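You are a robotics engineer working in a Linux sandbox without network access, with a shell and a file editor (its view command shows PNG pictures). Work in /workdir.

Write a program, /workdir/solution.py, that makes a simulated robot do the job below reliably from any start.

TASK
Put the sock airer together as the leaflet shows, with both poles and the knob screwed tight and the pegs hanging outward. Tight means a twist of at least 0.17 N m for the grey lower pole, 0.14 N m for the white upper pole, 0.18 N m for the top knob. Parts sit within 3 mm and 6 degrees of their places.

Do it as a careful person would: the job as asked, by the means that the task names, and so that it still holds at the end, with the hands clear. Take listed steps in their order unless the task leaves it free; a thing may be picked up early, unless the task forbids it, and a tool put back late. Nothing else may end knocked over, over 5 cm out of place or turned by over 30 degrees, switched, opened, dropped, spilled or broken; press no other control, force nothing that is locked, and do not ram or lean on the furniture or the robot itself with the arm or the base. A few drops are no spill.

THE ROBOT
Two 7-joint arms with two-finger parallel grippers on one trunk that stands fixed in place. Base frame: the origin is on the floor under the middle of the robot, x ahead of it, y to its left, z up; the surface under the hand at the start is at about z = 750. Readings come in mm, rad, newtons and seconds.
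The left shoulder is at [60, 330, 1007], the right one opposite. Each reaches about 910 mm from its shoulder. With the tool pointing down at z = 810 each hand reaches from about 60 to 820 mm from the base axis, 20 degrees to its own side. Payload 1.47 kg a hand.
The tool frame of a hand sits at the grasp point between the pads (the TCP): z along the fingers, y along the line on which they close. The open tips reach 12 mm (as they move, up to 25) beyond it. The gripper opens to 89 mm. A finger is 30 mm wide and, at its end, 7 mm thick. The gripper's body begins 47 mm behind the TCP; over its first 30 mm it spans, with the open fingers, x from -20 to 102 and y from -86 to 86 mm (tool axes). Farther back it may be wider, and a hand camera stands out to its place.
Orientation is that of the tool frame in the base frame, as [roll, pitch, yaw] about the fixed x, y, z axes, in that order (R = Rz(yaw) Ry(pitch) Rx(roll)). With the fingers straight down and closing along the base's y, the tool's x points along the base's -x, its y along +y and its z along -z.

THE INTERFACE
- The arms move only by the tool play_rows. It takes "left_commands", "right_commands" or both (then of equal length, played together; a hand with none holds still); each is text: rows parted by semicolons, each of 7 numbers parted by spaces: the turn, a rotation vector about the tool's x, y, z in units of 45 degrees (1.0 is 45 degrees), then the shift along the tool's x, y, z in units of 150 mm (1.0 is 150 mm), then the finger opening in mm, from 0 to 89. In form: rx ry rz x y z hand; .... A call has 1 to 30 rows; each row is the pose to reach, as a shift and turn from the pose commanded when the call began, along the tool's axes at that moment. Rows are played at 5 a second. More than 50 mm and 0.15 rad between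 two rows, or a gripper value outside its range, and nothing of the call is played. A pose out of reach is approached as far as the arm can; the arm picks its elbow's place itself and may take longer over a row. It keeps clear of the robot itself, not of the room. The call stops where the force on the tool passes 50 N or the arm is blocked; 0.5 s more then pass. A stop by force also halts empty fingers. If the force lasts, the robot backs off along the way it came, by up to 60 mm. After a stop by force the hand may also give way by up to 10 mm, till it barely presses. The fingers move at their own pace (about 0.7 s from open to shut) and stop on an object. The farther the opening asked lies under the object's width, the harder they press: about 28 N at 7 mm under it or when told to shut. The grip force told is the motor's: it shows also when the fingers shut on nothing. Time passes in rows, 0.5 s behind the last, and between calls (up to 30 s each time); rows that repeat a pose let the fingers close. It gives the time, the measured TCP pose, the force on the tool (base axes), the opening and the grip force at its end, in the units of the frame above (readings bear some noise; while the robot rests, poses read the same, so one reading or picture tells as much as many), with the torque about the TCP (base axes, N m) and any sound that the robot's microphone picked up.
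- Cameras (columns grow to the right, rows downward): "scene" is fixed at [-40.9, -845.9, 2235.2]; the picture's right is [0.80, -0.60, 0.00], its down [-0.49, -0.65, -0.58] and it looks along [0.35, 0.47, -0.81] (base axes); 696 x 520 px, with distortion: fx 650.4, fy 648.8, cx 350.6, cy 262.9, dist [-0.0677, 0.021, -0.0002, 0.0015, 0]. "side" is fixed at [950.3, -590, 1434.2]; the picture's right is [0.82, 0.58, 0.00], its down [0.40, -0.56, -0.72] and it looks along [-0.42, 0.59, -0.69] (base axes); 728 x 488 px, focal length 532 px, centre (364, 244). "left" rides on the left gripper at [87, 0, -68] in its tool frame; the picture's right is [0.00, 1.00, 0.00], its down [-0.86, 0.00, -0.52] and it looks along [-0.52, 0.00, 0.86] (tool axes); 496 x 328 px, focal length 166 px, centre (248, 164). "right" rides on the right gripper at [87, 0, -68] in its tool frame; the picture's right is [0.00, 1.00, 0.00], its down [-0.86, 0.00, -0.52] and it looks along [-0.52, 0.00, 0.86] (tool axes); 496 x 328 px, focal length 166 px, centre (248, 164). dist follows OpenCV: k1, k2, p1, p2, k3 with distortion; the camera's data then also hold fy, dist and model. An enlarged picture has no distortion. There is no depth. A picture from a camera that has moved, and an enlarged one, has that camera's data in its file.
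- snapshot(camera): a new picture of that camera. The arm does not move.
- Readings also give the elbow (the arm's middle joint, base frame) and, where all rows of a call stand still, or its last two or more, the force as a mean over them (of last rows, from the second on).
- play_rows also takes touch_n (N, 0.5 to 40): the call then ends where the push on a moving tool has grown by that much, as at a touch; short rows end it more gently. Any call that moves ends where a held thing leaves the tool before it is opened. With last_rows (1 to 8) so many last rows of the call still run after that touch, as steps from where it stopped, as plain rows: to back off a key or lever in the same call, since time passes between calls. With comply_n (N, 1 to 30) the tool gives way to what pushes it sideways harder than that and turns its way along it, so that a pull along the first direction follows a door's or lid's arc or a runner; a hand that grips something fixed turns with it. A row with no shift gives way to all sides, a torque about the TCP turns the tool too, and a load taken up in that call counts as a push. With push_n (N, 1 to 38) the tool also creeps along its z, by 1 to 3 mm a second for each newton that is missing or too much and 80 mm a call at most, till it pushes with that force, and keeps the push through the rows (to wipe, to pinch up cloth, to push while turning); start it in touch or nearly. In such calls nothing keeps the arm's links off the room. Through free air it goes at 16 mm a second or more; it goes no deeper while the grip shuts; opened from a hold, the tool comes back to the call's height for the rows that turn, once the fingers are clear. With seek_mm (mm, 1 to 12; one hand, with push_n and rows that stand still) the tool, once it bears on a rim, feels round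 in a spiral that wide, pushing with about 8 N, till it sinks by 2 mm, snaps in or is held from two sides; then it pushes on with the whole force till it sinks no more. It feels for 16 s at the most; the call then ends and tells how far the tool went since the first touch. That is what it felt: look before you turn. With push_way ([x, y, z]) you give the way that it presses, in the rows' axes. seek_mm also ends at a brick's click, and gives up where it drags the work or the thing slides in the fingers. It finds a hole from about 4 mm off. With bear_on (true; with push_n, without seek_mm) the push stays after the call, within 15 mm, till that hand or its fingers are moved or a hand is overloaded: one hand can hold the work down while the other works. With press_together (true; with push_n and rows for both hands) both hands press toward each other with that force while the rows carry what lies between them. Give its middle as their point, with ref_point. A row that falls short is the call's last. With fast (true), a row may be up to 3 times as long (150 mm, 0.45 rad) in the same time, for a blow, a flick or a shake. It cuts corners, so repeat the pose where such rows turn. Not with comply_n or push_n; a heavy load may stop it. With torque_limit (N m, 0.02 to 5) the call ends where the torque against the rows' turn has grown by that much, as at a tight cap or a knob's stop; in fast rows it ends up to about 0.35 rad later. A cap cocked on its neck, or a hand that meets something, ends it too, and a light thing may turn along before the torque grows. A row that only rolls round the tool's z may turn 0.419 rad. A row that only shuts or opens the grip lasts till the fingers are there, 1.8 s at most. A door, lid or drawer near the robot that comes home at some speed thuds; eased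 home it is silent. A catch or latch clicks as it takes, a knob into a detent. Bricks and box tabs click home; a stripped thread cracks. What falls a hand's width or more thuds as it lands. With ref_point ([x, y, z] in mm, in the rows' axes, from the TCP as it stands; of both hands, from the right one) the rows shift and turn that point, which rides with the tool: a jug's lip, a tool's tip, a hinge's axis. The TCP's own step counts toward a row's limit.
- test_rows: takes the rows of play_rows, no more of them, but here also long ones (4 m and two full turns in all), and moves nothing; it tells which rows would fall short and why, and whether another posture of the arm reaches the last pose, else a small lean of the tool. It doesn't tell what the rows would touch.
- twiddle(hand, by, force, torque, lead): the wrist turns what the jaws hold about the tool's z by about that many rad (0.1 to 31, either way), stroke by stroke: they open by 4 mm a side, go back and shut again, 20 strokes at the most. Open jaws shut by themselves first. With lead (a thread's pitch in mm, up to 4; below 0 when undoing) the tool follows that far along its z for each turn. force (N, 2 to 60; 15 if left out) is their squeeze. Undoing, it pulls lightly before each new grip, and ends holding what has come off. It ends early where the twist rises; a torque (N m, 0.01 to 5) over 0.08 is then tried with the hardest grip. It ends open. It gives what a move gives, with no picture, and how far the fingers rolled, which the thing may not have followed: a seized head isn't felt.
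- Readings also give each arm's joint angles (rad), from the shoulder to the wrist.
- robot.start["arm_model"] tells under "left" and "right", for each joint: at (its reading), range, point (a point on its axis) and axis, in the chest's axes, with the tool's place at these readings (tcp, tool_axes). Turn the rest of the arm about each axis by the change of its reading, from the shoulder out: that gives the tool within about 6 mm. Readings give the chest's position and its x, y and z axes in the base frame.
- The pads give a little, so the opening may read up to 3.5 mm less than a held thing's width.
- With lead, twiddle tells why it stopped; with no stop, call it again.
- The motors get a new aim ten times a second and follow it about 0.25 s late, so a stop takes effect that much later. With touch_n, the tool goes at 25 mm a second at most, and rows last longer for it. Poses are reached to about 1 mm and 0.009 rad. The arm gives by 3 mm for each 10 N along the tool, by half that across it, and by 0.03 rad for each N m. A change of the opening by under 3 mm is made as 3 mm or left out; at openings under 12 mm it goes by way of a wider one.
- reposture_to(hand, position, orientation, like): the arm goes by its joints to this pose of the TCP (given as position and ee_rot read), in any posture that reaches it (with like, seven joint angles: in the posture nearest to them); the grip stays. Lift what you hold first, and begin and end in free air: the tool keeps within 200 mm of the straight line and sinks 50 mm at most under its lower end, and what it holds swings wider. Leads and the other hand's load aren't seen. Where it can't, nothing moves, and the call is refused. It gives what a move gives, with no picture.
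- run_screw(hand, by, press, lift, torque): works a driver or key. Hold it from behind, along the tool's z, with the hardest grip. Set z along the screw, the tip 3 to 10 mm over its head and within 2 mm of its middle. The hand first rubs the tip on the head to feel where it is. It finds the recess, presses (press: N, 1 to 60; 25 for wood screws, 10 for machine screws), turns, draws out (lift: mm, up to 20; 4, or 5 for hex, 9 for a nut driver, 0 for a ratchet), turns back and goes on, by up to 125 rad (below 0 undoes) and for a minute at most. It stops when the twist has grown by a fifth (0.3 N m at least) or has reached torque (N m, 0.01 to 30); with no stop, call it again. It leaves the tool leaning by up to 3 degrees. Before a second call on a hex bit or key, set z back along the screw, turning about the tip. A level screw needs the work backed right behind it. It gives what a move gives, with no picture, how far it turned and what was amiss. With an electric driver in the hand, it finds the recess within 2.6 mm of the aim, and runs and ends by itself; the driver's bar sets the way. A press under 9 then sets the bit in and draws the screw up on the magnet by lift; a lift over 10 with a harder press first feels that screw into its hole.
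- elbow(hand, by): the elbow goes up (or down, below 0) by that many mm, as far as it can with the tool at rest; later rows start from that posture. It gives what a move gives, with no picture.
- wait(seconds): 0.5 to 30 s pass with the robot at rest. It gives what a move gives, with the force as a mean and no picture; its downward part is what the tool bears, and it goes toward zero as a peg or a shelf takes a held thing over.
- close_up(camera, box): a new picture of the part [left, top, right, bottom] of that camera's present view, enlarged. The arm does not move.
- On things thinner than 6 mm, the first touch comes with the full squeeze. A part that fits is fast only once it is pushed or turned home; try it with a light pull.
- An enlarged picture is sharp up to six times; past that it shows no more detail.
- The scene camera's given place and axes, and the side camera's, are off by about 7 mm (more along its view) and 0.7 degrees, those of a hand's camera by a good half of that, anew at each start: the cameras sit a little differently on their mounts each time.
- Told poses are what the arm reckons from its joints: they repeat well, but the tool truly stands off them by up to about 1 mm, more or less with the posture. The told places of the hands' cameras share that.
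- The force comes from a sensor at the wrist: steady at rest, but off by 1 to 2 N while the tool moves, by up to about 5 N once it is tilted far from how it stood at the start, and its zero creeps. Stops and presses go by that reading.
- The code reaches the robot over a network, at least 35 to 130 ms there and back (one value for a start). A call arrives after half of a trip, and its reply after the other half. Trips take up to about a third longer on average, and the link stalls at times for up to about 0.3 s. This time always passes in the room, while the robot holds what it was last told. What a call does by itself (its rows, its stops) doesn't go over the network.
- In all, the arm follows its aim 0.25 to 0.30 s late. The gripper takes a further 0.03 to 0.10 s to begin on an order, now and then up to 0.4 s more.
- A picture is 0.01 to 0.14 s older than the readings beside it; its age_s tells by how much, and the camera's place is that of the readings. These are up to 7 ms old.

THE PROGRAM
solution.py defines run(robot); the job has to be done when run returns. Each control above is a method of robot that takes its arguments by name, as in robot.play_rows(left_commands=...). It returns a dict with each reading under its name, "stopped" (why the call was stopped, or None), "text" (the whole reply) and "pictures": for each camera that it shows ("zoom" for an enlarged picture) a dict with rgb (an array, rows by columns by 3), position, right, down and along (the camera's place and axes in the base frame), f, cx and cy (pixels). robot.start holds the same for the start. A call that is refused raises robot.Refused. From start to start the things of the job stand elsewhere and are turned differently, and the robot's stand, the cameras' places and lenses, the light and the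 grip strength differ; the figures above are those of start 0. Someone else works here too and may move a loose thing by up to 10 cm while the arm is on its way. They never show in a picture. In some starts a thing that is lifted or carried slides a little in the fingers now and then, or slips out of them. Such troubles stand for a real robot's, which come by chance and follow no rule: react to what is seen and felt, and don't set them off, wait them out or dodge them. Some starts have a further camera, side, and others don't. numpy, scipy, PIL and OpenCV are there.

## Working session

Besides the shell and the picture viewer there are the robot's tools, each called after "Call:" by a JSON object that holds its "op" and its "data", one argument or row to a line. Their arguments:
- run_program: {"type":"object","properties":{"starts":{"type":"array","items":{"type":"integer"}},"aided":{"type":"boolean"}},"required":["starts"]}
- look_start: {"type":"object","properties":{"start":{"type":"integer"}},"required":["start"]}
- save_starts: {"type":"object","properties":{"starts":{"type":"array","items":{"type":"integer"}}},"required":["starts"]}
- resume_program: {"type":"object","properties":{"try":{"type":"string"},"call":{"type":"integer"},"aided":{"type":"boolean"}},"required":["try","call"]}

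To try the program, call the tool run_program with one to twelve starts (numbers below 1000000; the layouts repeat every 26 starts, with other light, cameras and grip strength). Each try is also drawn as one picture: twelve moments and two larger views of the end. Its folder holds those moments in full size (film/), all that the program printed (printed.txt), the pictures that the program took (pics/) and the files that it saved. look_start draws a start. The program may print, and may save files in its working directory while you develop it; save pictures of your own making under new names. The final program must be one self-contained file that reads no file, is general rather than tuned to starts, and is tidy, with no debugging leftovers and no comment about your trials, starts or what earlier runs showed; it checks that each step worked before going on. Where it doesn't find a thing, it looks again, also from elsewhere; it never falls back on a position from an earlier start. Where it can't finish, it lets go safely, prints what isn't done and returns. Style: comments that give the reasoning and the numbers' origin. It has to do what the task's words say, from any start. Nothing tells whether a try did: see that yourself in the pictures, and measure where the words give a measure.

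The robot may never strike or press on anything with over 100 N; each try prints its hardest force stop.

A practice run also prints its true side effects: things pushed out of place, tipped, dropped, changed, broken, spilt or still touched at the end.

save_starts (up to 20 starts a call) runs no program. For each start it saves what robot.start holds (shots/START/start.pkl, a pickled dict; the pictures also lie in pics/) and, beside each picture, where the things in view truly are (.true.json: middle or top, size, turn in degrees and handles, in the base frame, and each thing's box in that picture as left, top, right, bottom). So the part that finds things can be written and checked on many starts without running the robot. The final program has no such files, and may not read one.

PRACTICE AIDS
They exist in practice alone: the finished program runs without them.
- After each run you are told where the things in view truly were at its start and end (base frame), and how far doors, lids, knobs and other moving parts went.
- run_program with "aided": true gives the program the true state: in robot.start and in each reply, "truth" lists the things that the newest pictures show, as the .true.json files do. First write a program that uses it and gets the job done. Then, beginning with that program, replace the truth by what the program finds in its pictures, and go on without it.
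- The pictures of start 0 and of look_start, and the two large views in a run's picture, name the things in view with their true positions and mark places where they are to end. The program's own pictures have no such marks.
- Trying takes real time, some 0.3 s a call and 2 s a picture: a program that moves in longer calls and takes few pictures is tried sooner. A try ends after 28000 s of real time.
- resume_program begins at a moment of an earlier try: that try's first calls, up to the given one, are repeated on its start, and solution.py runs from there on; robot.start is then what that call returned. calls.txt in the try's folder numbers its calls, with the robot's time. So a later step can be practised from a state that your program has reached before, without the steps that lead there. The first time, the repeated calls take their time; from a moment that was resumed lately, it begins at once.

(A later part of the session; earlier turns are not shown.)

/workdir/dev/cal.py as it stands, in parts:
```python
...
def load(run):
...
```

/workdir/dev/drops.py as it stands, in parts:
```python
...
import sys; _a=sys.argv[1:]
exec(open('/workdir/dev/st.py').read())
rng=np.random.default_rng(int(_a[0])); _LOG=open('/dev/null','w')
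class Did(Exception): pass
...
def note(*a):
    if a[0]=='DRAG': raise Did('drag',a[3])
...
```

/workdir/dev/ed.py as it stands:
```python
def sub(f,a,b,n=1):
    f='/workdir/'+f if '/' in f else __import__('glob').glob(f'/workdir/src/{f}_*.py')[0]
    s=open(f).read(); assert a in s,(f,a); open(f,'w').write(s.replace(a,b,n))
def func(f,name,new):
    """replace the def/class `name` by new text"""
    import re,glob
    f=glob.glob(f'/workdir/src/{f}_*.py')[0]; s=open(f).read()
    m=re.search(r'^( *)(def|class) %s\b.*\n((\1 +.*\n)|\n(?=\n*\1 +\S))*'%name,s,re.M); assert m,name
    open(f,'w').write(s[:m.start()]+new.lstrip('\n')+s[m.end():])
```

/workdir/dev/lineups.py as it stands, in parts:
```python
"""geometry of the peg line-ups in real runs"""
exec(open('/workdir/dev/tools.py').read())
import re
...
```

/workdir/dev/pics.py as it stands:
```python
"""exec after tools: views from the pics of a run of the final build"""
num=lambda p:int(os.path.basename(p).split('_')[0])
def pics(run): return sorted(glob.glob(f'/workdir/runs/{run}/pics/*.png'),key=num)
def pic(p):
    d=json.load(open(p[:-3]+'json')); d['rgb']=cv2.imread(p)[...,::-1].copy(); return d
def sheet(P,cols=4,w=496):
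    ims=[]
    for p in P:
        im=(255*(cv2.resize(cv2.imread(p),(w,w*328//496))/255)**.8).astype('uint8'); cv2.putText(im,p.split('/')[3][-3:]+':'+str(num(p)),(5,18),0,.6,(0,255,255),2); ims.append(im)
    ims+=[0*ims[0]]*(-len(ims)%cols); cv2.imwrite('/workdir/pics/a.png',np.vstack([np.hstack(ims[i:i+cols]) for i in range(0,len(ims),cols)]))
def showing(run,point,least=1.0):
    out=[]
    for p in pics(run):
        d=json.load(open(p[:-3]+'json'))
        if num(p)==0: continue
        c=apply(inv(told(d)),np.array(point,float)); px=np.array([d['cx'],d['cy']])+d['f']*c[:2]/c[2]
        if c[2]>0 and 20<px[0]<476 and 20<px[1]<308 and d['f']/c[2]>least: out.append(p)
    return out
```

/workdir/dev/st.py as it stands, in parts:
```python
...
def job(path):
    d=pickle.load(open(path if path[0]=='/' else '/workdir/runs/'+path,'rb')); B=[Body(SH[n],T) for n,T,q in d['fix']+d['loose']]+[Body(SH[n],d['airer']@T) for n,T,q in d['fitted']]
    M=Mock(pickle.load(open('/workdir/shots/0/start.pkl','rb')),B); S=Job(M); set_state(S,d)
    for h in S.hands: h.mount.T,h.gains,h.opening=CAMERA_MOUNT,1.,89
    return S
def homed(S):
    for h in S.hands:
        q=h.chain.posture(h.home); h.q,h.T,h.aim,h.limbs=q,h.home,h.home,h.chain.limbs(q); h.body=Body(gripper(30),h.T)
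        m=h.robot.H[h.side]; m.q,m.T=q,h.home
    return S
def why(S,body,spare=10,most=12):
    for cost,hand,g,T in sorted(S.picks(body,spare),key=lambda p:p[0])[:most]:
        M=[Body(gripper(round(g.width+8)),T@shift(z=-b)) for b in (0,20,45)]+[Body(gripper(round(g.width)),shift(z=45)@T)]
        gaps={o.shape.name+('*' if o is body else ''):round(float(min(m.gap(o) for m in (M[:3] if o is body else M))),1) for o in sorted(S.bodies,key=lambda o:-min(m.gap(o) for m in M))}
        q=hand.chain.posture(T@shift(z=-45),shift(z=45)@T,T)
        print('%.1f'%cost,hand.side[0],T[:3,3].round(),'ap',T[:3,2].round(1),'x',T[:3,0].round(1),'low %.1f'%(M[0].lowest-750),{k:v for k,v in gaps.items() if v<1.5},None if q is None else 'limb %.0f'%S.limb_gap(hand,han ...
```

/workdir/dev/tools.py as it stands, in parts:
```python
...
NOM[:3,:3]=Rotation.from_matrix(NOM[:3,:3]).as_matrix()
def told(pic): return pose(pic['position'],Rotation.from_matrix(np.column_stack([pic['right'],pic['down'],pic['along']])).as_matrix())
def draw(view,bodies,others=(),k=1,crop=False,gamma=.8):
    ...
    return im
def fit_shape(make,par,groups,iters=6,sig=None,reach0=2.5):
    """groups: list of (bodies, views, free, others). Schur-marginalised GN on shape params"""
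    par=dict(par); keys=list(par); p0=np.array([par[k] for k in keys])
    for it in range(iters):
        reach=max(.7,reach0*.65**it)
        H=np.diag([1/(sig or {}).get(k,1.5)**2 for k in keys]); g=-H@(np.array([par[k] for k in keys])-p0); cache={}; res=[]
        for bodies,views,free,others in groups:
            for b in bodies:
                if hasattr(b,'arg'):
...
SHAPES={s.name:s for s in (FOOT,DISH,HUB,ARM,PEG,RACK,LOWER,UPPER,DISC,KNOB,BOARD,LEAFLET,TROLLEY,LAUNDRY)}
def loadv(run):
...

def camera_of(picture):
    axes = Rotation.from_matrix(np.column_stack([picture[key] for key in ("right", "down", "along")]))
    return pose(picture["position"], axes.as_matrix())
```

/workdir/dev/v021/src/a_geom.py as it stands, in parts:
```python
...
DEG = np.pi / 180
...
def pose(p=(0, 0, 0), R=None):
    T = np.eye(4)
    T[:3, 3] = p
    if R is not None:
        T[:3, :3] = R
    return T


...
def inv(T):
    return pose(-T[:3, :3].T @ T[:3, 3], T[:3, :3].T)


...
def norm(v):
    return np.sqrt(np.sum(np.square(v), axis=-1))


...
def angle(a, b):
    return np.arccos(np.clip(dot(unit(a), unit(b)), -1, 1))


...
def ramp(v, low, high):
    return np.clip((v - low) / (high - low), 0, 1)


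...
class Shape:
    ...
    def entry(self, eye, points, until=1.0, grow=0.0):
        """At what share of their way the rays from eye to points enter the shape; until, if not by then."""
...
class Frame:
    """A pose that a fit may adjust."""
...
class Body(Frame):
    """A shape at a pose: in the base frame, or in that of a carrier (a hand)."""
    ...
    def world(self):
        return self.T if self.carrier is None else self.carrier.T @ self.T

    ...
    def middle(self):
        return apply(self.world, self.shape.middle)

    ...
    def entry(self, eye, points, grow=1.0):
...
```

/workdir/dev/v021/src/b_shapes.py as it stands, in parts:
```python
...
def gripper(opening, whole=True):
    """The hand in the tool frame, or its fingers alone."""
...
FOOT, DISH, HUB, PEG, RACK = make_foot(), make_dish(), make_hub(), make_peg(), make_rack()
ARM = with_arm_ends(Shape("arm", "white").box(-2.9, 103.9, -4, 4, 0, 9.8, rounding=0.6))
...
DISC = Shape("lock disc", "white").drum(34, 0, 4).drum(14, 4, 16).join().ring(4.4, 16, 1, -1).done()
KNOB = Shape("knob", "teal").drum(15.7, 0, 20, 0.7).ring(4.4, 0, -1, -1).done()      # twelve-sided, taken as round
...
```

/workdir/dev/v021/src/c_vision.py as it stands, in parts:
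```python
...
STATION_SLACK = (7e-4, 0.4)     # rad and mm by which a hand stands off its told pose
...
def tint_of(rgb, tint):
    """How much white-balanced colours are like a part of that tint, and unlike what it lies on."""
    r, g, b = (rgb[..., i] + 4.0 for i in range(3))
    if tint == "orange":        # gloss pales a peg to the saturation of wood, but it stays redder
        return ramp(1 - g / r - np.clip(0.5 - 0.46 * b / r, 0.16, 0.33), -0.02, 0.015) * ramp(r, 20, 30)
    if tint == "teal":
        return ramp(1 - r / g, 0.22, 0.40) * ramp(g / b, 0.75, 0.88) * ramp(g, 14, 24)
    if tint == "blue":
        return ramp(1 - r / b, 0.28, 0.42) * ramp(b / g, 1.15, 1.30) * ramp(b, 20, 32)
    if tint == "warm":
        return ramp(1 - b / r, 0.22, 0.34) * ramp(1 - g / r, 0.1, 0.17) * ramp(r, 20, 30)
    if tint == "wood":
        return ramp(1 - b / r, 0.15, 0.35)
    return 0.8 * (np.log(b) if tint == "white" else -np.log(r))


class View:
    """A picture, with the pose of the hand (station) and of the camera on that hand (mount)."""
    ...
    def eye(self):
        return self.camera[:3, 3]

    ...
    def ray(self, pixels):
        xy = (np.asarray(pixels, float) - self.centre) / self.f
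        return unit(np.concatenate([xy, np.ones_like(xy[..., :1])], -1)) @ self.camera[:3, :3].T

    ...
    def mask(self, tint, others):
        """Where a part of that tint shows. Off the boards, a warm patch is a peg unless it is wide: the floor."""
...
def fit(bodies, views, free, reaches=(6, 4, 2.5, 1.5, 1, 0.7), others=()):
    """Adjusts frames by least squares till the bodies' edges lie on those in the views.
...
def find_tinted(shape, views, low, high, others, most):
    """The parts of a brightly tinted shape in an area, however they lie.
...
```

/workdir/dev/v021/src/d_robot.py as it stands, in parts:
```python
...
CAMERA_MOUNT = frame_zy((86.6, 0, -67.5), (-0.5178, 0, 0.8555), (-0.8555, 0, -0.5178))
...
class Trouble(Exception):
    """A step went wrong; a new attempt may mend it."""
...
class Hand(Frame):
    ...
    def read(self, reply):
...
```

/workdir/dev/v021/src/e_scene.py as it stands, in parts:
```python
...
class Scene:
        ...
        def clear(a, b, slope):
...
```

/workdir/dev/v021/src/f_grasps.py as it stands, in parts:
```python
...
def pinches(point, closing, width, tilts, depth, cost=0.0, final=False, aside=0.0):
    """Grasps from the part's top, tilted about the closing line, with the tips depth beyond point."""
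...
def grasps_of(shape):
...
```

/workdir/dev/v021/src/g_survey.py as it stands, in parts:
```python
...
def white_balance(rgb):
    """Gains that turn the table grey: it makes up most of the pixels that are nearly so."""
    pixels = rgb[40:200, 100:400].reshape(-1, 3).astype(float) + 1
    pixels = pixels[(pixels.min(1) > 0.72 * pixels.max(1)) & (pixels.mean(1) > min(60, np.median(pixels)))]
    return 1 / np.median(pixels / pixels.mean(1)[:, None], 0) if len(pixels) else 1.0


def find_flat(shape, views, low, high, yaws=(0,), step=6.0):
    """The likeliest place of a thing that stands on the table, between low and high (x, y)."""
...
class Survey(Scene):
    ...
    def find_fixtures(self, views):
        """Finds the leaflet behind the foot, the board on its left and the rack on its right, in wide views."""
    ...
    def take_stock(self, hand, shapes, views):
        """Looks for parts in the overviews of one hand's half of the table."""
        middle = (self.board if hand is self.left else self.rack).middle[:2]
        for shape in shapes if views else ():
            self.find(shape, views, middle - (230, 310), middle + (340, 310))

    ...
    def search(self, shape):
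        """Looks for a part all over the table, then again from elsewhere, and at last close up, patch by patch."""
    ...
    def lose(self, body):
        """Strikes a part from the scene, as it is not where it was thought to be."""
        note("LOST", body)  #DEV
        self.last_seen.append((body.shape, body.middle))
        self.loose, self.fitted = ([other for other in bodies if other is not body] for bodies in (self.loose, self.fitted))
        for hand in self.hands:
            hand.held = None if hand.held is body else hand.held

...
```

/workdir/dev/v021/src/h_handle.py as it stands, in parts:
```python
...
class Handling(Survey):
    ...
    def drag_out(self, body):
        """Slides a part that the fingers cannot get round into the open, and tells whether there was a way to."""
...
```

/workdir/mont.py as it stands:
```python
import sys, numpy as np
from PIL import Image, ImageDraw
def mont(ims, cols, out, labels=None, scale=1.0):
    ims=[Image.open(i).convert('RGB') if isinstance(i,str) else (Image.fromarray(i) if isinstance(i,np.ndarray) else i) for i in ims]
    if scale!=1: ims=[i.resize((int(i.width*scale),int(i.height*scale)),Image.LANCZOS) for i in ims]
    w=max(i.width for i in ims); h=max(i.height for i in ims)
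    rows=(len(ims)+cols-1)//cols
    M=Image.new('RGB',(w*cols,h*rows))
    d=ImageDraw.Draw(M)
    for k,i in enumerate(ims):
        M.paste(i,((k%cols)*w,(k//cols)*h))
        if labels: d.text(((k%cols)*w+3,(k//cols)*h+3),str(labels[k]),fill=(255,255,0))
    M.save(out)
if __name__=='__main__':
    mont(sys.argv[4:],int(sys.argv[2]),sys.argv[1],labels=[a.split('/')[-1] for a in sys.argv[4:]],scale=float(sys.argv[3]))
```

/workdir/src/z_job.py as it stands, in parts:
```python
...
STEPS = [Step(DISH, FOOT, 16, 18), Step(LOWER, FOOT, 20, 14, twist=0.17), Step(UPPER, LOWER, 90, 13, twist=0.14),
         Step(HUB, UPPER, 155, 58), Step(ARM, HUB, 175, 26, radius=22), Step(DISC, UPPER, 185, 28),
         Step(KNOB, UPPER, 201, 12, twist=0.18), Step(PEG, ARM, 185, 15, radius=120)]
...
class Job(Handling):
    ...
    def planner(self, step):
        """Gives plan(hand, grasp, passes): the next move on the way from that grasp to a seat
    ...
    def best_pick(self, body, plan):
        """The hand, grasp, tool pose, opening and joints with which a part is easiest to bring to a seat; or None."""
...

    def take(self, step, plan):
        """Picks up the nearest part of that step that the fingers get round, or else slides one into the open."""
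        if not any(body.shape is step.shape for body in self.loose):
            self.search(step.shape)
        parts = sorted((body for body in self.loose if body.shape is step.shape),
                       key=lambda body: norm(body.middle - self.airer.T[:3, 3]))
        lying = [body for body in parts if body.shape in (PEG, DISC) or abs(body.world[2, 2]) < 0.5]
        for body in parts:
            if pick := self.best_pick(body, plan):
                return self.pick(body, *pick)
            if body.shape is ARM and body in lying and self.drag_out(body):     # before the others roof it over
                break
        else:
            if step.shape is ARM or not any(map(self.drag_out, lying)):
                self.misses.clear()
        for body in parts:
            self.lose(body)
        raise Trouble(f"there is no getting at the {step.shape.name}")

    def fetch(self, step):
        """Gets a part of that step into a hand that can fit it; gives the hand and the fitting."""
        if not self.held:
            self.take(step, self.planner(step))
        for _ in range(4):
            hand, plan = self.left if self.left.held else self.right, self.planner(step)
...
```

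View /workdir/pics/a.png

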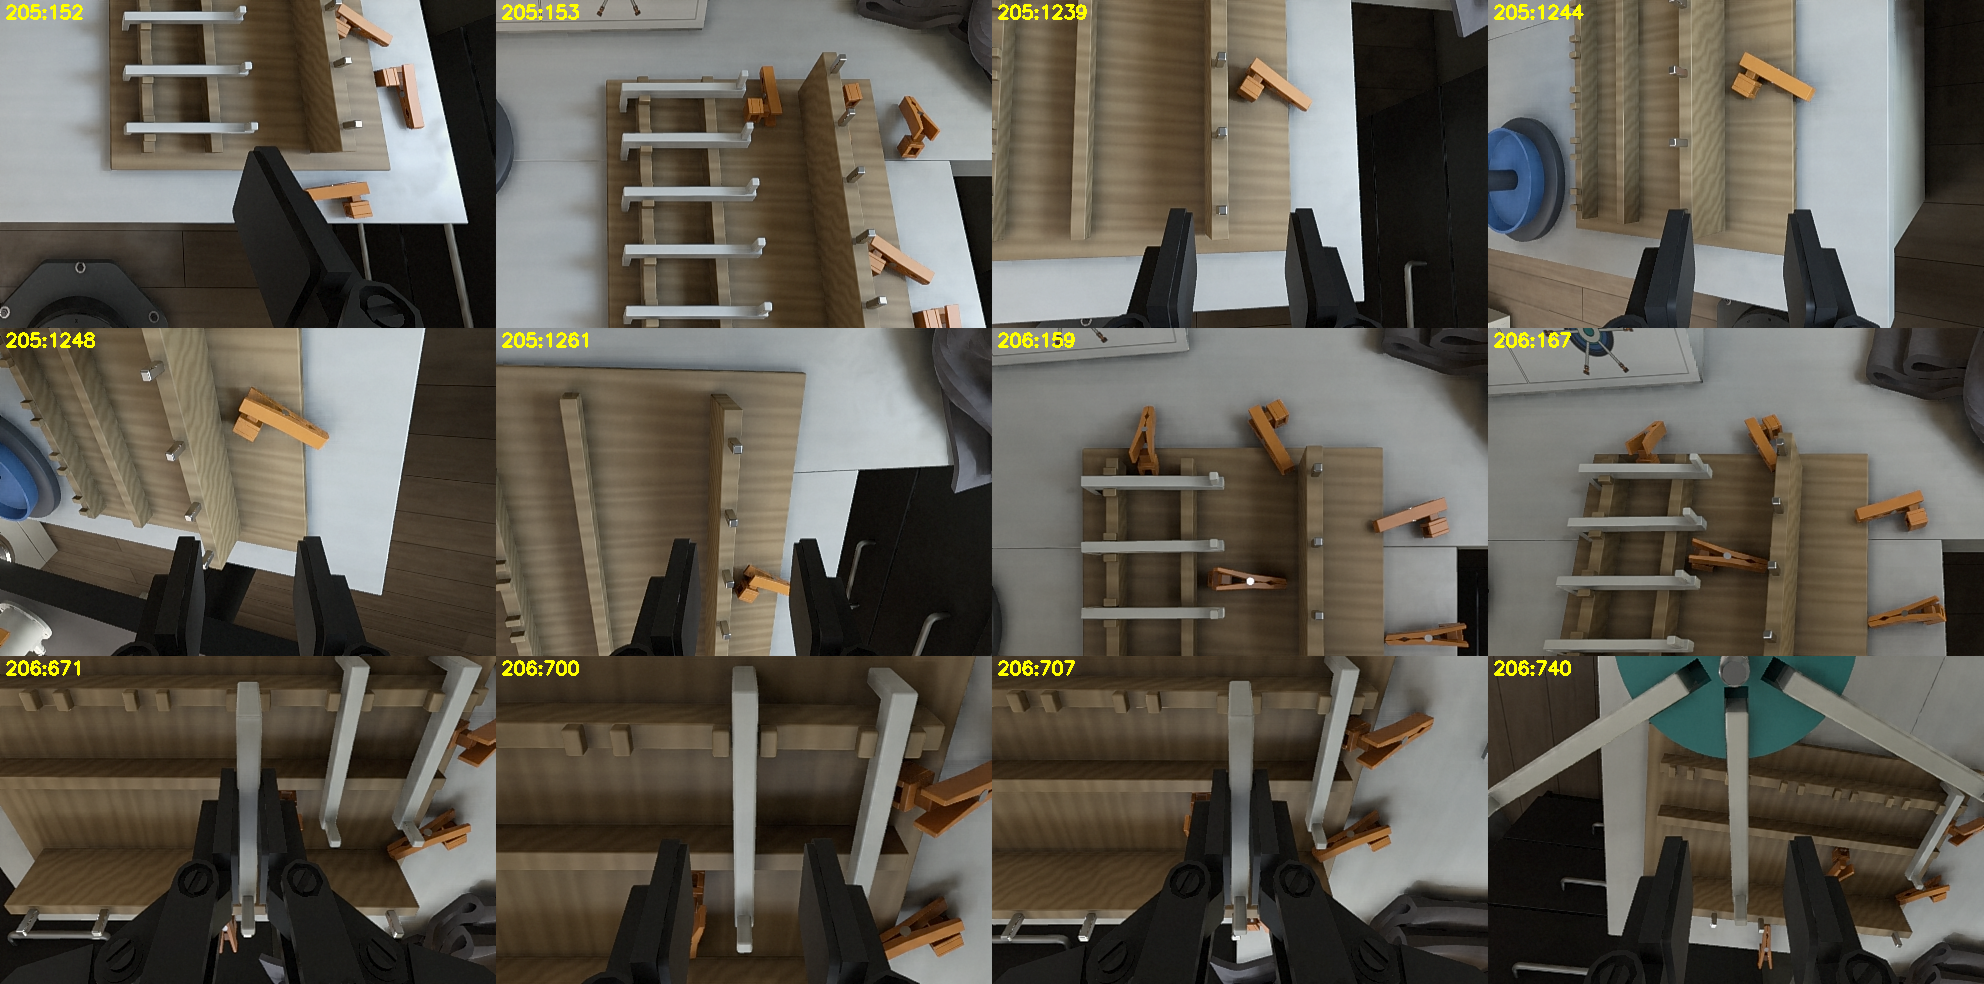

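```bash
cd /workdir; cat >> dev/pics.py <<'E'
def replay(run):
    """a Survey calibrated from the pics; gives S and view(p, hand, w)"""
    S=homed(job('019_start156/state_survey.pkl')); S.loose=[]; P=[p for p in pics(run) if num(p)]; st={}
    def view(p,h,w=89):
        d=pic(p); s=st.setdefault(tuple(np.round(d['position'],0)),Frame(told(d)@inv(CAMERA_MOUNT)))
        return View(d,s,h.mount,h.gains,[Body(gripper(w,False),np.eye(4),s)])
    L,R=S.hands; L.gains,R.gains=white_balance(pic(P[0])['rgb']),white_balance(pic(P[2])['rgb'])
    first=[view(P[1],L),view(P[3],R)]
    S.airer.T=pose(np.mean([find_flat(FOOT,[v],(400,-300),(850,300),step=5).T[:3,3] for v in first],0)); foot=Body(FOOT,np.eye(4),S.airer); S.fitted=[foot]; S.seats={foot:np.eye(4)}
    vs=[view(p,L) for p in P[4:14]]+[view(p,R) for p in P[18:28]]
    free={h.mount:(.005,2.5) for h in S.hands}|{S.airer:(1e-4,1e-4,1e-4,10,10,.3)}|{v.station:STATION_SLACK for v in vs}
    fit([foot],vs,free,(10,8,6,4,3,2,1.5,1,1,.7)); note(foot,L.gains,R.gains)
    S.over={L:[view(p,L) for p in P[32:41]],R:[view(p,R) for p in P[41:50]]}
    S.fixtures=S.find_fixtures(first+S.over[L]+S.over[R]); N={num(p):p for p in P}
    return S,lambda n,h=R,w=89:view(N[n],h,w)
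E
cat > dev/rp.py <<'E'
exec(open('/workdir/dev/st.py').read())
_t=open('/workdir/dev/tools.py').read(); import json
exec(_t[_t.index('def told'):_t.index('def fit_shape')]); exec(_t[_t.index('SHAPES='):_t.index('def camera_of')]); exec(open('/workdir/dev/pics.py').read())
E
cat > /tmp/t10.py <<'E'
exec(open('/workdir/dev/rp.py').read())
S,view=replay('021_start205')
vs=[view(n,S.right,37) for n in (1239,1244,1248)]
spot=np.array([591,-291.])
note(*find_tinted(PEG,vs,spot-95,spot+95,S.things,2))
rows=[np.hstack([v.rgb for v in vs]),np.hstack([np.repeat((255*v.mask('orange',S.things)).astype('uint8')[...,None],3,-1) for v in vs])]
for v,pp in zip(vs,([(285,83),(256,90),(275,180),(180,150),(228,170)],[(290,75),(258,87),(275,180),(220,150)],[(290,90),(250,98),(280,180),(210,130)])):
    print([(v.smooth[y,x].round().tolist(),(1-v.smooth[y,x,1]/v.smooth[y,x,0]).round(2).item().__round__(2),(v.smooth[y,x,2]/v.smooth[y,x,0]).item().__round__(2)) for x,y in pp])
S,view=replay('021_start206')
S.take_stock(S.right,(ARM,PEG),S.over[S.right]); pickle.dump(([(b.shape.name,b.T) for b in S.loose],[(b.shape.name,b.T) for b in S.fixtures]),open('/tmp/s206.pkl','wb'))
rows.append(np.hstack([draw(view(n),S.loose,S.things) for n in (153,159,167)]))
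cv2.imwrite('/workdir/pics/a.png',np.vstack(rows)[...,::-1])
why(S,max((b for b in S.loose if b.shape is ARM),key=lambda b:b.T[0,3]),most=40)
E
python /tmp/t10.py 2>&1 | cut -c1-220 | sed 's/np.float64//g'
```

```text
[158 0 2 p0] <foot [712.3 104.9 749.5] tilt0.0 yaw-0.0 q0.94> [1.01 0.98 1.01] [1.   0.99 1.02]
[158 0 9 p0] <leaflet [846.7  56.1 751.9] tilt0.0 yaw1.1 q0.85> <board [613.8 359.5 748.4] tilt0.0 yaw-3.9 q0.75> <rack [ 627.  -121.9  749.2] tilt0.0 yaw-0.1 q0.89>
[158 0 10 p0]
[([209.0, 159.0, 116.0], 0.24, 0.56), ([174.0, 116.0, 67.0], 0.33, 0.39), ([152.0, 137.0, 118.0], 0.1, 0.77), ([71.0, 53.0, 34.0], 0.25, 0.48), ([146.0, 133.0, 112.0], 0.09, 0.77)]
[([197.0, 133.0, 64.0], 0.33, 0.32), ([179.0, 117.0, 54.0], 0.35, 0.31), ([138.0, 123.0, 101.0], 0.11, 0.74), ([123.0, 111.0, 88.0], 0.09, 0.72)]
[([149.0, 95.0, 43.0], 0.36, 0.29), ([191.0, 129.0, 71.0], 0.32, 0.37), ([137.0, 120.0, 99.0], 0.12, 0.72), ([119.0, 108.0, 85.0], 0.09, 0.72)]
[158 0 11 p0] <foot [587.1  39.4 750.4] tilt0.0 yaw-0.0 q0.96> [0.95 0.99 1.07] [0.99 0.98 1.03]
[158 0 19 p0] <leaflet [801.3  16.  752.6] tilt0.0 yaw4.5 q0.97> <board [581.9 299.1 749.2] tilt0.0 yaw1.5 q0.86> <rack [ 574.5 -171.   749.3] tilt0.0 yaw-0.1 q0.90>
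[158 0 22 p0] found <arm [ 499.7 -119.9  777.7] tilt0.3 yaw-90.0 q0.97>
[158 0 22 p0] found <arm [ 599.6 -120.   777.7] tilt0.4 yaw-90.1 q0.96>
[158 0 22 p0] found <arm [ 699.  -120.1  777.8] tilt0.1 yaw-90.2 q0.95>
[158 0 22 p0] found <arm [ 649.6 -120.1  777.7] tilt0.3 yaw-89.4 q0.95>
[158 0 22 p0] found <arm [ 449.3 -119.8  777.7] tilt0.2 yaw-90.0 q0.93>
[158 0 22 p0] found <arm [ 549.6 -120.1  777.7] tilt0.1 yaw-90.0 q0.88>
[158 0 30 p0] found <peg [ 624.7 -226.7  763.9] tilt66.0 yaw-94.3 q0.89>
[158 0 30 p0] found <peg [ 722.4 -162.7  763.2] tilt56.0 yaw2.8 q0.83>
[158 0 31 p0] found <peg [ 664.8 -390.   758.5] tilt94.5 yaw18.7 q0.82>
[158 0 31 p0] found <peg [ 580.  -402.5  756. ] tilt65.9 yaw97.1 q0.82>
[158 0 31 p0] found <peg [ 754.7 -270.6  759.9] tilt99.9 yaw117.7 q0.80>
[158 0 31 p0] found <peg [ 436.2 -306.9  765.9] tilt86.0 yaw-93.5 q0.80>
0.2 r [ 699. -162.  800.] ap [ 0.  0. -1.] x [0. 1. 0.] low 24.5 {'peg': -3.2} limb 85
0.3 r [ 699. -162.  800.] ap [ 0.  0. -1.] x [-0. -1. -0.] low 24.5 {'peg': -3.2} limb 85
0.8 r [ 699. -156.  799.] ap [-0.  -0.3 -0.9] x [ 0.   0.9 -0.3] low 19.5 {'peg': -3.1} limb 85
0.8 r [ 699. -168.  799.] ap [ 0.   0.3 -0.9] x [0.  0.9 0.3] low 19.5 {'peg': -3.2} limb 81
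1.0 r [ 699. -168.  799.] ap [ 0.   0.3 -0.9] x [-0.  -0.9 -0.3] low 19.5 {'peg': -3.2} limb 81
1.0 r [ 699. -156.  799.] ap [-0.  -0.3 -0.9] x [-0.  -0.9  0.3] low 19.5 {'peg': -3.1} limb 85
1.1 r [ 699. -172.  797.] ap [ 0.   0.6 -0.8] x [0.  0.8 0.6] low 16.8 {'peg': -3.4} limb 59
1.2 r [ 699. -170.  800.] ap [ 0.  0. -1.] x [0. 1. 0.] low 24.5 {'peg': -3.3} limb 85
1.2 r [ 699. -184.  800.] ap [ 0.  0. -1.] x [0. 1. 0.] low 24.5 {'peg': -1.4, 'rack': -2.9} limb 85
1.2 r [ 699. -172.  797.] ap [ 0.   0.6 -0.8] x [-0.  -0.8 -0.6] low 16.8 {'peg': -3.4, 'rack': -14.0} limb 59
1.3 r [ 699. -198.  800.] ap [ 0.  0. -1.] x [0. 1. 0.] low 24.5 {'rack': -2.9} limb 85
1.3 r [ 699. -170.  800.] ap [ 0.  0. -1.] x [-0. -1. -0.] low 24.5 {'peg': -3.3} limb 85
1.4 r [ 699. -184.  800.] ap [ 0.  0. -1.] x [-0. -1. -0.] low 24.5 {'peg': -1.4, 'rack': -2.9} limb 85
1.4 r [ 699. -198.  800.] ap [ 0.  0. -1.] x [-0. -1. -0.] low 24.5 {'rack': -2.9} limb 85
1.6 r [ 699. -163.  798.] ap [-0.  -0.4 -0.9] x [ 0.   0.9 -0.4] low 18.5 {'peg': -4.3} limb 85
1.6 r [ 699. -177.  798.] ap [ 0.   0.4 -0.9] x [0.  0.9 0.4] low 18.5 {'peg': -3.3} limb 75
1.7 r [ 699. -177.  798.] ap [-0.  -0.4 -0.9] x [ 0.   0.9 -0.4] low 18.5 {'peg': -0.9, 'rack': -0.8} limb 85
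1.7 r [ 699. -191.  798.] ap [ 0.   0.4 -0.9] x [0.  0.9 0.4] low 18.5 {'peg': 1.3, 'rack': -5.0} limb 75
1.7 r [ 699. -191.  798.] ap [-0.  -0.4 -0.9] x [ 0.   0.9 -0.4] low 18.5 {'rack': -4.8} limb 85
1.7 r [ 699. -205.  798.] ap [ 0.   0.4 -0.9] x [0.  0.9 0.4] low 18.5 {'rack': -3.1} limb 75
1.8 r [ 699. -177.  798.] ap [ 0.   0.4 -0.9] x [-0.  -0.9 -0.4] low 18.5 {'peg': -3.3, 'rack': -9.3} limb 75
1.8 r [ 699. -163.  798.] ap [-0.  -0.4 -0.9] x [-0.  -0.9  0.4] low 18.5 {'peg': -4.3} limb 85
1.8 r [ 699. -191.  798.] ap [ 0.   0.4 -0.9] x [-0.  -0.9 -0.4] low 18.5 {'peg': 1.3, 'rack': -6.7} limb 75
1.8 r [ 699. -177.  798.] ap [-0.  -0.4 -0.9] x [-0.  -0.9  0.4] low 18.5 {'peg': -0.9, 'rack': -0.8} limb 85
1.9 r [ 699. -205.  798.] ap [ 0.   0.4 -0.9] x [-0.  -0.9 -0.4] low 18.5 {'rack': -3.1} limb 75
1.9 r [ 699. -191.  798.] ap [-0.  -0.4 -0.9] x [-0.  -0.9  0.4] low 18.5 {'rack': -4.8} limb 85
2.0 r [ 704. -162.  801.] ap [-0.2  0.  -1. ] x [0. 1. 0.] low 23.8 {'peg': -3.5} None
2.0 r [ 694. -162.  801.] ap [ 0.2 -0.  -1. ] x [0. 1. 0.] low 23.8 {'peg': -0.7} limb 85
2.1 r [ 704. -162.  801.] ap [-0.2  0.  -1. ] x [-0. -1. -0.] low 23.8 {'peg': -3.5} None
2.1 r [ 694. -162.  801.] ap [ 0.2 -0.  -1. ] x [-0. -1. -0.] low 23.8 {'peg': -0.7} limb 85
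2.5 r [ 694. -156.  800.] ap [ 0.2 -0.3 -0.9] x [ 0.   0.9 -0.3] low 19.0 {'peg': -1.0, 'arm*': 0.8} limb 85
2.5 r [ 704. -168.  800.] ap [-0.2  0.3 -0.9] x [0.  0.9 0.3] low 19.0 {'peg': -3.4, 'rack': 0.9, 'arm*': 0.8} limb 79
2.5 r [ 694. -168.  800.] ap [ 0.2  0.3 -0.9] x [0.  0.9 0.3] low 19.0 {'peg': -0.9, 'rack': 0.8, 'arm*': 0.8} limb 79
2.6 r [ 704. -168.  800.] ap [-0.2  0.3 -0.9] x [-0.  -0.9 -0.3] low 19.0 {'peg': -3.4, 'rack': 0.9, 'arm*': 0.8} limb 79
2.6 r [ 694. -168.  800.] ap [ 0.2  0.3 -0.9] x [-0.  -0.9 -0.3] low 19.0 {'peg': -0.9, 'rack': 0.8, 'arm*': 0.8} limb 79
2.6 r [ 694. -156.  800.] ap [ 0.2 -0.3 -0.9] x [-0.  -0.9  0.3] low 19.0 {'peg': -1.0, 'arm*': 0.8} limb 85
2.7 r [ 694. -153.  798.] ap [ 0.2 -0.6 -0.8] x [ 0.   0.8 -0.6] low 16.7 {'peg': -2.2, 'rack': 0.9, 'arm*': -0.2} limb 85
2.7 r [ 694. -171.  798.] ap [ 0.2  0.6 -0.8] x [0.  0.8 0.6] low 16.6 {'peg': -1.6, 'arm*': -0.1} limb 58
2.7 r [ 704. -172.  798.] ap [-0.2  0.6 -0.8] x [0.  0.8 0.6] low 16.7 {'peg': -4.5, 'arm*': -0.1} limb 58
2.9 r [ 704. -172.  798.] ap [-0.2  0.6 -0.8] x [-0.  -0.8 -0.6] low 16.7 {'peg': -4.5, 'arm*': -0.1, 'rack': -14.0} limb 58
```

View /workdir/pics/a.png

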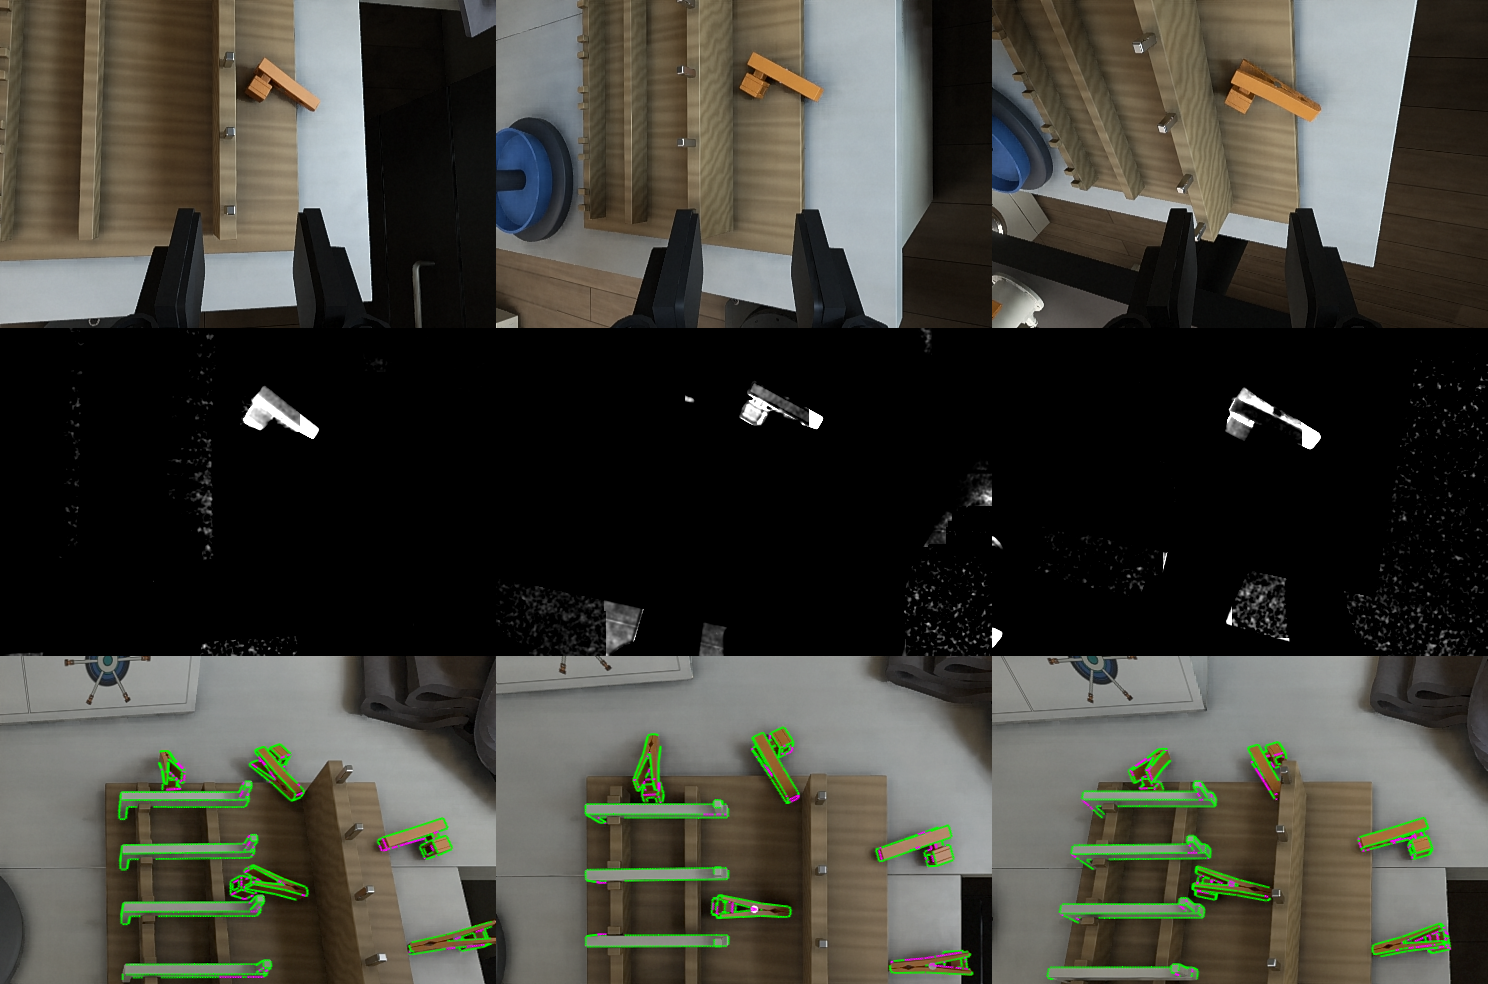

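```bash
cd /workdir; cat > /tmp/t11.py <<'E'
exec(open('/workdir/dev/rp.py').read()); _LOG=open('/dev/null','w')
D={}
def collect(name,vs,loose,fix):
    rack=[b for b in fix if b.shape is RACK]; pegs=[b for b in loose if b.shape is PEG]; P,W=[],[]
    for v in vs:
        if v.f<200: continue
        g=np.stack(np.meshgrid(np.arange(0,496,2),np.arange(0,328,2)),-1).reshape(-1,2); ends=v.eye+2000*v.ray(g)
        bodies=[*v.own,*loose,*rack]; E=np.array([b.entry(v.eye,ends,0) for b in bodies]); first=E.argmin(0); hit=E.min(0)<1
        ispeg=(np.array([b.shape is PEG for b in bodies])[first]&hit).reshape(164,248).astype('uint8'); iswood=((first==len(bodies)-1)&hit).reshape(164,248).astype('uint8')
        sm=v.smooth[::2,::2]; P.append(sm[cv2.erode(ispeg,np.ones((3,3)))>0]); W.append(sm[cv2.erode(iswood,np.ones((5,5)))>0])
    D[name]=np.vstack(P),np.vstack(W)
k=int(sys.argv[1])
for r in sorted(os.path.basename(r) for r in glob.glob('/workdir/runs/01[679]_*'))[k::2]:
    if r.endswith('157'): continue
    V=loadv(r); d=pickle.load(open(f'/workdir/runs/{r}/state_survey.pkl','rb')); loose=[Body(SHAPES[n],T) for n,T,q in d['loose']]
    if sum(b.shape is PEG for b in loose)==6: collect(r,[V[i]() for i in range(39,50) if V[i]().d['side']=='right'],loose,[Body(SHAPES[n],T) for n,T,q in d['fix']])
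if k:
    S,view=replay('021_start205'); old=tint_of
    def tint_of(rgb,t):
        r,g,b=(rgb[...,i]+4. for i in range(3))
        return np.maximum(old(rgb,t),ramp(1-g/r,.24,.28)*ramp(r,100,130)) if t=='orange' else old(rgb,t)
    vs=[view(n) for n in (151,152,153,157,158,159,165,166,167)]; S.take_stock(S.right,(ARM,PEG),vs); print([(b.middle.round().tolist(),round(float(b.quality),2)) for b in S.loose if b.shape is PEG]); collect('021_start205',vs,S.loose,S.fixtures)
pickle.dump(D,open(f'/tmp/col{k}.pkl','wb'))
E
(python /tmp/t11.py 0 > /tmp/o0 2>&1 & python /tmp/t11.py 1 > /tmp/o1 2>&1; wait); tail -3 /tmp/o0 /tmp/o1
cat > /tmp/t12.py <<'E'
exec(open('/workdir/dev/tools.py').read())
D=pickle.load(open('/tmp/col0.pkl','rb'))|pickle.load(open('/tmp/col1.pkl','rb'))
for n,(P,W) in sorted(D.items()):
    red=lambda c:1-(c[:,1]+4)/(c[:,0]+4)
    B=W[W[:,0]>.8*np.median(W[:,0])]
    print(n[-3:],'recall %.2f fp %.4f'%((tint_of(P,'orange')>.6).mean(),(tint_of(W,'orange')>.6).mean()),'peg r %d red'%np.median(P[:,0]),np.percentile(red(P),[5,50]),'wood r %d red'%np.median(W[:,0]),np.percentile(red(W),[50,99.5]),'lit',np.percentile(red(B),[99.8]))
E
python /tmp/t12.py
```

```text
t13 recall 0.98 fp 0.0005 peg r 85 red [0.33 0.42] wood r 59 red [0.2  0.29] lit [0.27]
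t14 recall 0.99 fp 0.0003 peg r 111 red [0.35 0.39] wood r 54 red [0.2  0.28] lit [0.27]
t15 recall 0.99 fp 0.0039 peg r 88 red [0.34 0.43] wood r 53 red [0.2  0.29] lit [0.27]
t16 recall 0.99 fp 0.0042 peg r 117 red [0.31 0.39] wood r 65 red [0.17 0.27] lit [0.26]
t17 recall 0.99 fp 0.0015 peg r 130 red [0.34 0.4 ] wood r 67 red [0.19 0.27] lit [0.25]
t18 recall 0.98 fp 0.0066 peg r 101 red [0.33 0.4 ] wood r 57 red [0.19 0.29] lit [0.26]
t19 recall 0.99 fp 0.0003 peg r 152 red [0.26 0.37] wood r 84 red [0.16 0.27] lit [0.26]
t20 recall 0.99 fp 0.0005 peg r 94 red [0.35 0.42] wood r 61 red [0.19 0.26] lit [0.26]
t21 recall 0.99 fp 0.0019 peg r 111 red [0.35 0.4 ] wood r 55 red [0.2  0.29] lit [0.29]
t22 recall 0.99 fp 0.0024 peg r 92 red [0.38 0.42] wood r 50 red [0.22 0.3 ] lit [0.3]
t23 recall 1.00 fp 0.0002 peg r 101 red [0.34 0.4 ] wood r 54 red [0.2  0.28] lit [0.28]
t24 recall 0.99 fp 0.0120 peg r 96 red [0.35 0.41] wood r 55 red [0.2  0.31] lit [0.29]
137 recall 0.99 fp 0.0002 peg r 82 red [0.37 0.41] wood r 47 red [0.2 0.3] lit [0.26]
138 recall 0.98 fp 0.0022 peg r 97 red [0.34 0.41] wood r 63 red [0.2  0.28] lit [0.26]
139 recall 1.00 fp 0.0008 peg r 154 red [0.33 0.39] wood r 76 red [0.2  0.29] lit [0.29]
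t25 recall 1.00 fp 0.0129 peg r 138 red [0.33 0.39] wood r 59 red [0.21 0.3 ] lit [0.28]
t38 recall 0.96 fp 0.0012 peg r 96 red [0.33 0.41] wood r 46 red [0.21 0.31] lit [0.28]
t44 recall 0.99 fp 0.0069 peg r 111 red [0.31 0.38] wood r 61 red [0.18 0.27] lit [0.26]
t45 recall 0.98 fp 0.0005 peg r 94 red [0.35 0.41] wood r 55 red [0.2  0.28] lit [0.27]
t46 recall 1.00 fp 0.0026 peg r 82 red [0.38 0.43] wood r 49 red [0.21 0.29] lit [0.28]
t47 recall 0.99 fp 0.0091 peg r 117 red [0.35 0.4 ] wood r 57 red [0.2  0.29] lit [0.27]
t48 recall 0.99 fp 0.0084 peg r 104 red [0.37 0.4 ] wood r 52 red [0.2  0.31] lit [0.3]
t49 recall 1.00 fp 0.0041 peg r 108 red [0.34 0.39] wood r 51 red [0.2  0.29] lit [0.27]
t50 recall 0.99 fp 0.0028 peg r 91 red [0.32 0.41] wood r 51 red [0.2  0.31] lit [0.3]
156 recall 0.99 fp 0.0092 peg r 86 red [0.34 0.43] wood r 59 red [0.21 0.32] lit [0.28]
158 recall 0.99 fp 0.0014 peg r 94 red [0.3 0.4] wood r 63 red [0.17 0.27] lit [0.25]
159 recall 0.96 fp 0.0130 peg r 109 red [0.27 0.37] wood r 65 red [0.15 0.32] lit [0.28]
160 recall 0.97 fp 0.0023 peg r 79 red [0.33 0.4 ] wood r 50 red [0.2  0.29] lit [0.27]
161 recall 0.99 fp 0.0032 peg r 137 red [0.3  0.37] wood r 80 red [0.15 0.25] lit [0.25]
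162 recall 0.97 fp 0.0021 peg r 83 red [0.34 0.42] wood r 53 red [0.21 0.32] lit [0.29]
166 recall 0.97 fp 0.0019 peg r 101 red [0.32 0.41] wood r 52 red [0.21 0.29] lit [0.29]
167 recall 0.99 fp 0.0058 peg r 119 red [0.27 0.38] wood r 58 red [0.16 0.26] lit [0.24]
170 recall 0.99 fp 0.0202 peg r 109 red [0.33 0.4 ] wood r 53 red [0.2 0.3] lit [0.28]
171 recall 0.99 fp 0.0285 peg r 89 red [0.34 0.43] wood r 66 red [0.17 0.32] lit [0.28]
176 recall 1.00 fp 0.0044 peg r 106 red [0.37 0.42] wood r 66 red [0.21 0.31] lit [0.29]
205 recall 0.78 fp 0.0002 peg r 155 red [0.16 0.33] wood r 78 red [0.14 0.29] lit [0.26]tail: option used in invalid context -- 3
```

```bash
cd /workdir; cat /tmp/o1 | tail -n 2; cat > /tmp/t13.py <<'E'
exec(open('/workdir/dev/tools.py').read())
D=pickle.load(open('/tmp/col0.pkl','rb'))|pickle.load(open('/tmp/col1.pkl','rb'))
def f(c,k,r0,r1,lo=.16):
    r,g,b=(c+4).T
    return ramp(1-g/r-np.maximum(np.minimum(.5-.46*b/r,.33)-k*ramp(r,r0,r1),lo),-.02,.015)*ramp(r,20,30)
for par in ((0,90,180),(.03,90,180),(.05,90,180),(.07,90,180),(.05,110,180),(.06,120,200),(.05,80,150),(.09,100,200)):
    R={n:((f(P,*par)>.6).mean(),(f(W,*par)>.6).mean(),f(W[W[:,0]>110],*par).sum()/(200+(W[:,0]>110).sum())) for n,(P,W) in D.items()}; A=np.array(list(R.values()))
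    print(par,'205: %.2f %.4f %.3f'%R['021_start205'],'fp mean %.4f max %.4f'%(A[:,1].mean(),A[:,1].max()),'bright wood mean %.3f max %.3f'%(A[:,2].mean(),A[:,2].max()))
P,W=(np.vstack([d[i] for d in D.values()]) for i in (0,1)); m=lambda c:1-(c[:,1]+4)/(c[:,0]+4)-np.clip(.5-.46*(c[:,2]+4)/(c[:,0]+4),.16,.33)
for lo in range(30,230,25):
    s=lambda c:c[(c[:,0]>lo)&(c[:,0]<=lo+25)]
    print(lo,len(s(W)),len(s(W)) and np.percentile(m(s(W)),[50,99]).round(3)*100,len(s(P)),np.percentile(m(s(P)),[2,10,50]).round(3)*100,len(s(D['021_start205'][0])) and np.percentile(m(s(D['021_start205'][0])),[10,50]).round(3)*100)
E
python /tmp/t13.py
```

```text
[([440.0, -249.0, 757.0], 0.9), ([765.0, -197.0, 764.0], 0.87), ([734.0, -334.0, 758.0], 0.85), ([739.0, -273.0, 766.0], 0.84), ([593.0, -291.0, 765.0], 0.82), ([533.0, -325.0, 760.0], 0.58)]
(0, 90, 180) 205: 0.78 0.0002 0.000 fp mean 0.0049 max 0.0285 bright wood mean 0.000 max 0.011
(0.03, 90, 180) 205: 0.96 0.0002 0.000 fp mean 0.0050 max 0.0285 bright wood mean 0.001 max 0.016
(0.05, 90, 180) 205: 0.96 0.0002 0.000 fp mean 0.0050 max 0.0285 bright wood mean 0.003 max 0.024
(0.07, 90, 180) 205: 0.96 0.0002 0.001 fp mean 0.0050 max 0.0285 bright wood mean 0.010 max 0.061
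(0.05, 110, 180) 205: 0.96 0.0002 0.000 fp mean 0.0050 max 0.0285 bright wood mean 0.001 max 0.016
(0.06, 120, 200) 205: 0.96 0.0002 0.000 fp mean 0.0049 max 0.0285 bright wood mean 0.001 max 0.014
(0.05, 80, 150) 205: 0.96 0.0002 0.002 fp mean 0.0050 max 0.0286 bright wood mean 0.018 max 0.088
(0.09, 100, 200) 205: 0.96 0.0002 0.000 fp mean 0.0050 max 0.0285 bright wood mean 0.005 max 0.044
30 891018 [-3.7  0. ] 19477 [ 2.   9.4 16.5] [11.8 18.5]
55 881837 [-4.3 -1.3] 35653 [ 1.7  6.7 12. ] [ 6.9 13.8]
80 327954 [-5.  -2.5] 41992 [1.9 3.9 7.7] [4.2 9.7]
105 76525 [-4.9 -2.9] 45629 [2.  3.5 6. ] [1.9 5.4]
130 18472 [-5.2 -3.1] 23847 [2.  3.2 5.3] [1.7 3.2]
155 1333 [-6.  -3.6] 9520 [0.7 2.2 4.4] [0.1 1.6]
180 99 [-16.1 -10.1] 3013 [-9.1 -1.6  2.1] [-2. -0.]
205 59 [-17.  -10.6] 935 [-12.1  -2.    0.3] [-1.7  0.1]
```

```bash
cd /workdir; for r in 016_start24 017_start50; do grep -E "found <peg \[ 72|PICK.*<arm \[ 69|PICK.*<arm \[ 70" runs/$r/log.txt | cut -c1-200; done; cat > /tmp/e7.py <<'E'
exec(open('/workdir/dev/ed.py').read())
sub('c','''    if tint == "orange":        # gloss pales a peg to the saturation of wood, but it stays redder
        return ramp(1 - g / r - np.clip(0.5 - 0.46 * b / r, 0.16, 0.33), -0.02, 0.015) * ramp(r, 20, 30)
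''','''    if tint == "orange":        # gloss pales a peg and bright light yellows it, but it stays redder than wood
        least = np.minimum(0.5 - 0.46 * b / r, 0.33) - 0.05 * ramp(r, 110, 190)
        return ramp(1 - g / r - np.maximum(least, 0.16), -0.02, 0.015) * ramp(r, 20, 30)
''')
func('z','take','''
    def take(self, step, plan):
        """Picks up the nearest part of that step that the fingers get round. Failing that, it slides one
        into the open, or else slides away a small part that lies within two fingers' thickness of one."""
        if not any(body.shape is step.shape for body in self.loose):
            self.search(step.shape)
        parts = sorted((body for body in self.loose if body.shape is step.shape),
                       key=lambda body: norm(body.middle - self.airer.T[:3, 3]))
        lying = [body for body in parts if body.shape in (PEG, DISC) or abs(body.world[2, 2]) < 0.5]
        for body in parts:
            if pick := self.best_pick(body, plan):
                return self.pick(body, *pick)
            if body.shape is ARM and body in lying and self.drag_out(body):     # before the others roof it over
                break
        else:
            gaps = {other: min(map(other.gap, parts)) for other in self.loose if other.shape in {PEG, DISC, KNOB} - {step.shape}}
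            beside = sorted((other for other in gaps if gaps[other] < 26), key=gaps.get)
            if not any(map(self.drag_out, lying * (step.shape is not ARM) + beside)):
                self.misses.clear()
            parts += beside
        for body in parts:
            self.lose(body)
        raise Trouble(f"there is no getting at the {step.shape.name}")
''')
E
python /tmp/e7.py; cat > /tmp/t14.py <<'E'
exec(open('/workdir/dev/rp.py').read())
S=homed(job('017_start50/state_arm1.pkl')); L,F=pickle.load(open('/tmp/s206.pkl','rb'))
S.loose=[Body(SHAPES[n],T) for n,T in L if n=='peg' or T[0,3]>690]+[b for b in S.loose if b.shape in (DISC,KNOB)]; S.fixtures=[Body(SHAPES[n],T) for n,T in F]; S.rack=S.fixtures[2]; step=STEPS[4]
class Did(Exception): pass
def pick(body,hand,grasp,T,opening,q): raise Did('pick %s w%d c%.1f f%d tilt%d open%d'%(hand.side[0],grasp.width,grasp.cost,grasp.final,angle(T[:3,2],-Z)/DEG,opening),hand,grasp)
S.pick=pick
def note(*a):
    if a[0]=='DRAG': raise Did('drag',a[2],a[3],a[4][:3,3],a[5])
keep0=[b.T for b in S.loose]
for depth in (None,3,1):
    for b,T in zip(S.loose,keep0): b.T=T
    if depth: grasps_of(ARM).extend(g for x in (42,64,78) for g in pinches(np.array([x,0,5]),Y,8,[0],depth,1.3,True))
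    for k in range(3):
        t=time.time()
        try: S.take(step,S.planner(step))
        except Did as d:
            print(depth,d.args[0],*([d.args[1].middle,*d.args[2:]] if d.args[0]=='drag' else []),'%.0fs'%(time.time()-t))
            if d.args[0]!='drag': break
            d.args[1].T=pose(d.args[2])@d.args[1].T
E
python /tmp/t14.py 2>&1 | tail; python /tmp/t10.py 2>&1 | head -3 | cut -c1-200
```

```text
[163 191 43 p59] found <peg [ 723.  -162.6  763.1] tilt56.0 yaw2.6 q0.83>
[145 154 68 p50] found <peg [ 723.3 -162.4  763.2] tilt55.9 yaw3.6 q0.80>
[675 1071 103 p143] PICK right <arm [ 699.6 -119.9  777.9] tilt0.2 yaw-90.0 q0.92> w 8 cost 0 True T([ 689.87 -161.89  802.07] [114.7 114.6  23.5]) 16
None pick r w8 c0.0 f1 tilt22 open16 0s
3 pick r w8 c1.3 f1 tilt0 open16 0s
1 pick r w8 c1.3 f1 tilt0 open16 0s
[158 0 1 p0] <foot [712.3 104.9 749.5] tilt0.0 yaw-0.0 q0.94> [1.01 0.98 1.01] [1.   0.99 1.02]
[158 0 9 p0] <leaflet [846.7  56.1 751.9] tilt0.0 yaw1.1 q0.85> <board [613.8 359.5 748.4] tilt0.0 yaw-3.9 q0.75> <rack [ 627.  -121.9  749.2] tilt0.0 yaw-0.1 q0.89>
[158 0 10 p0] <peg [ 591.8 -277.6  764.8] tilt85.7 yaw-32.0 q0.93>
```

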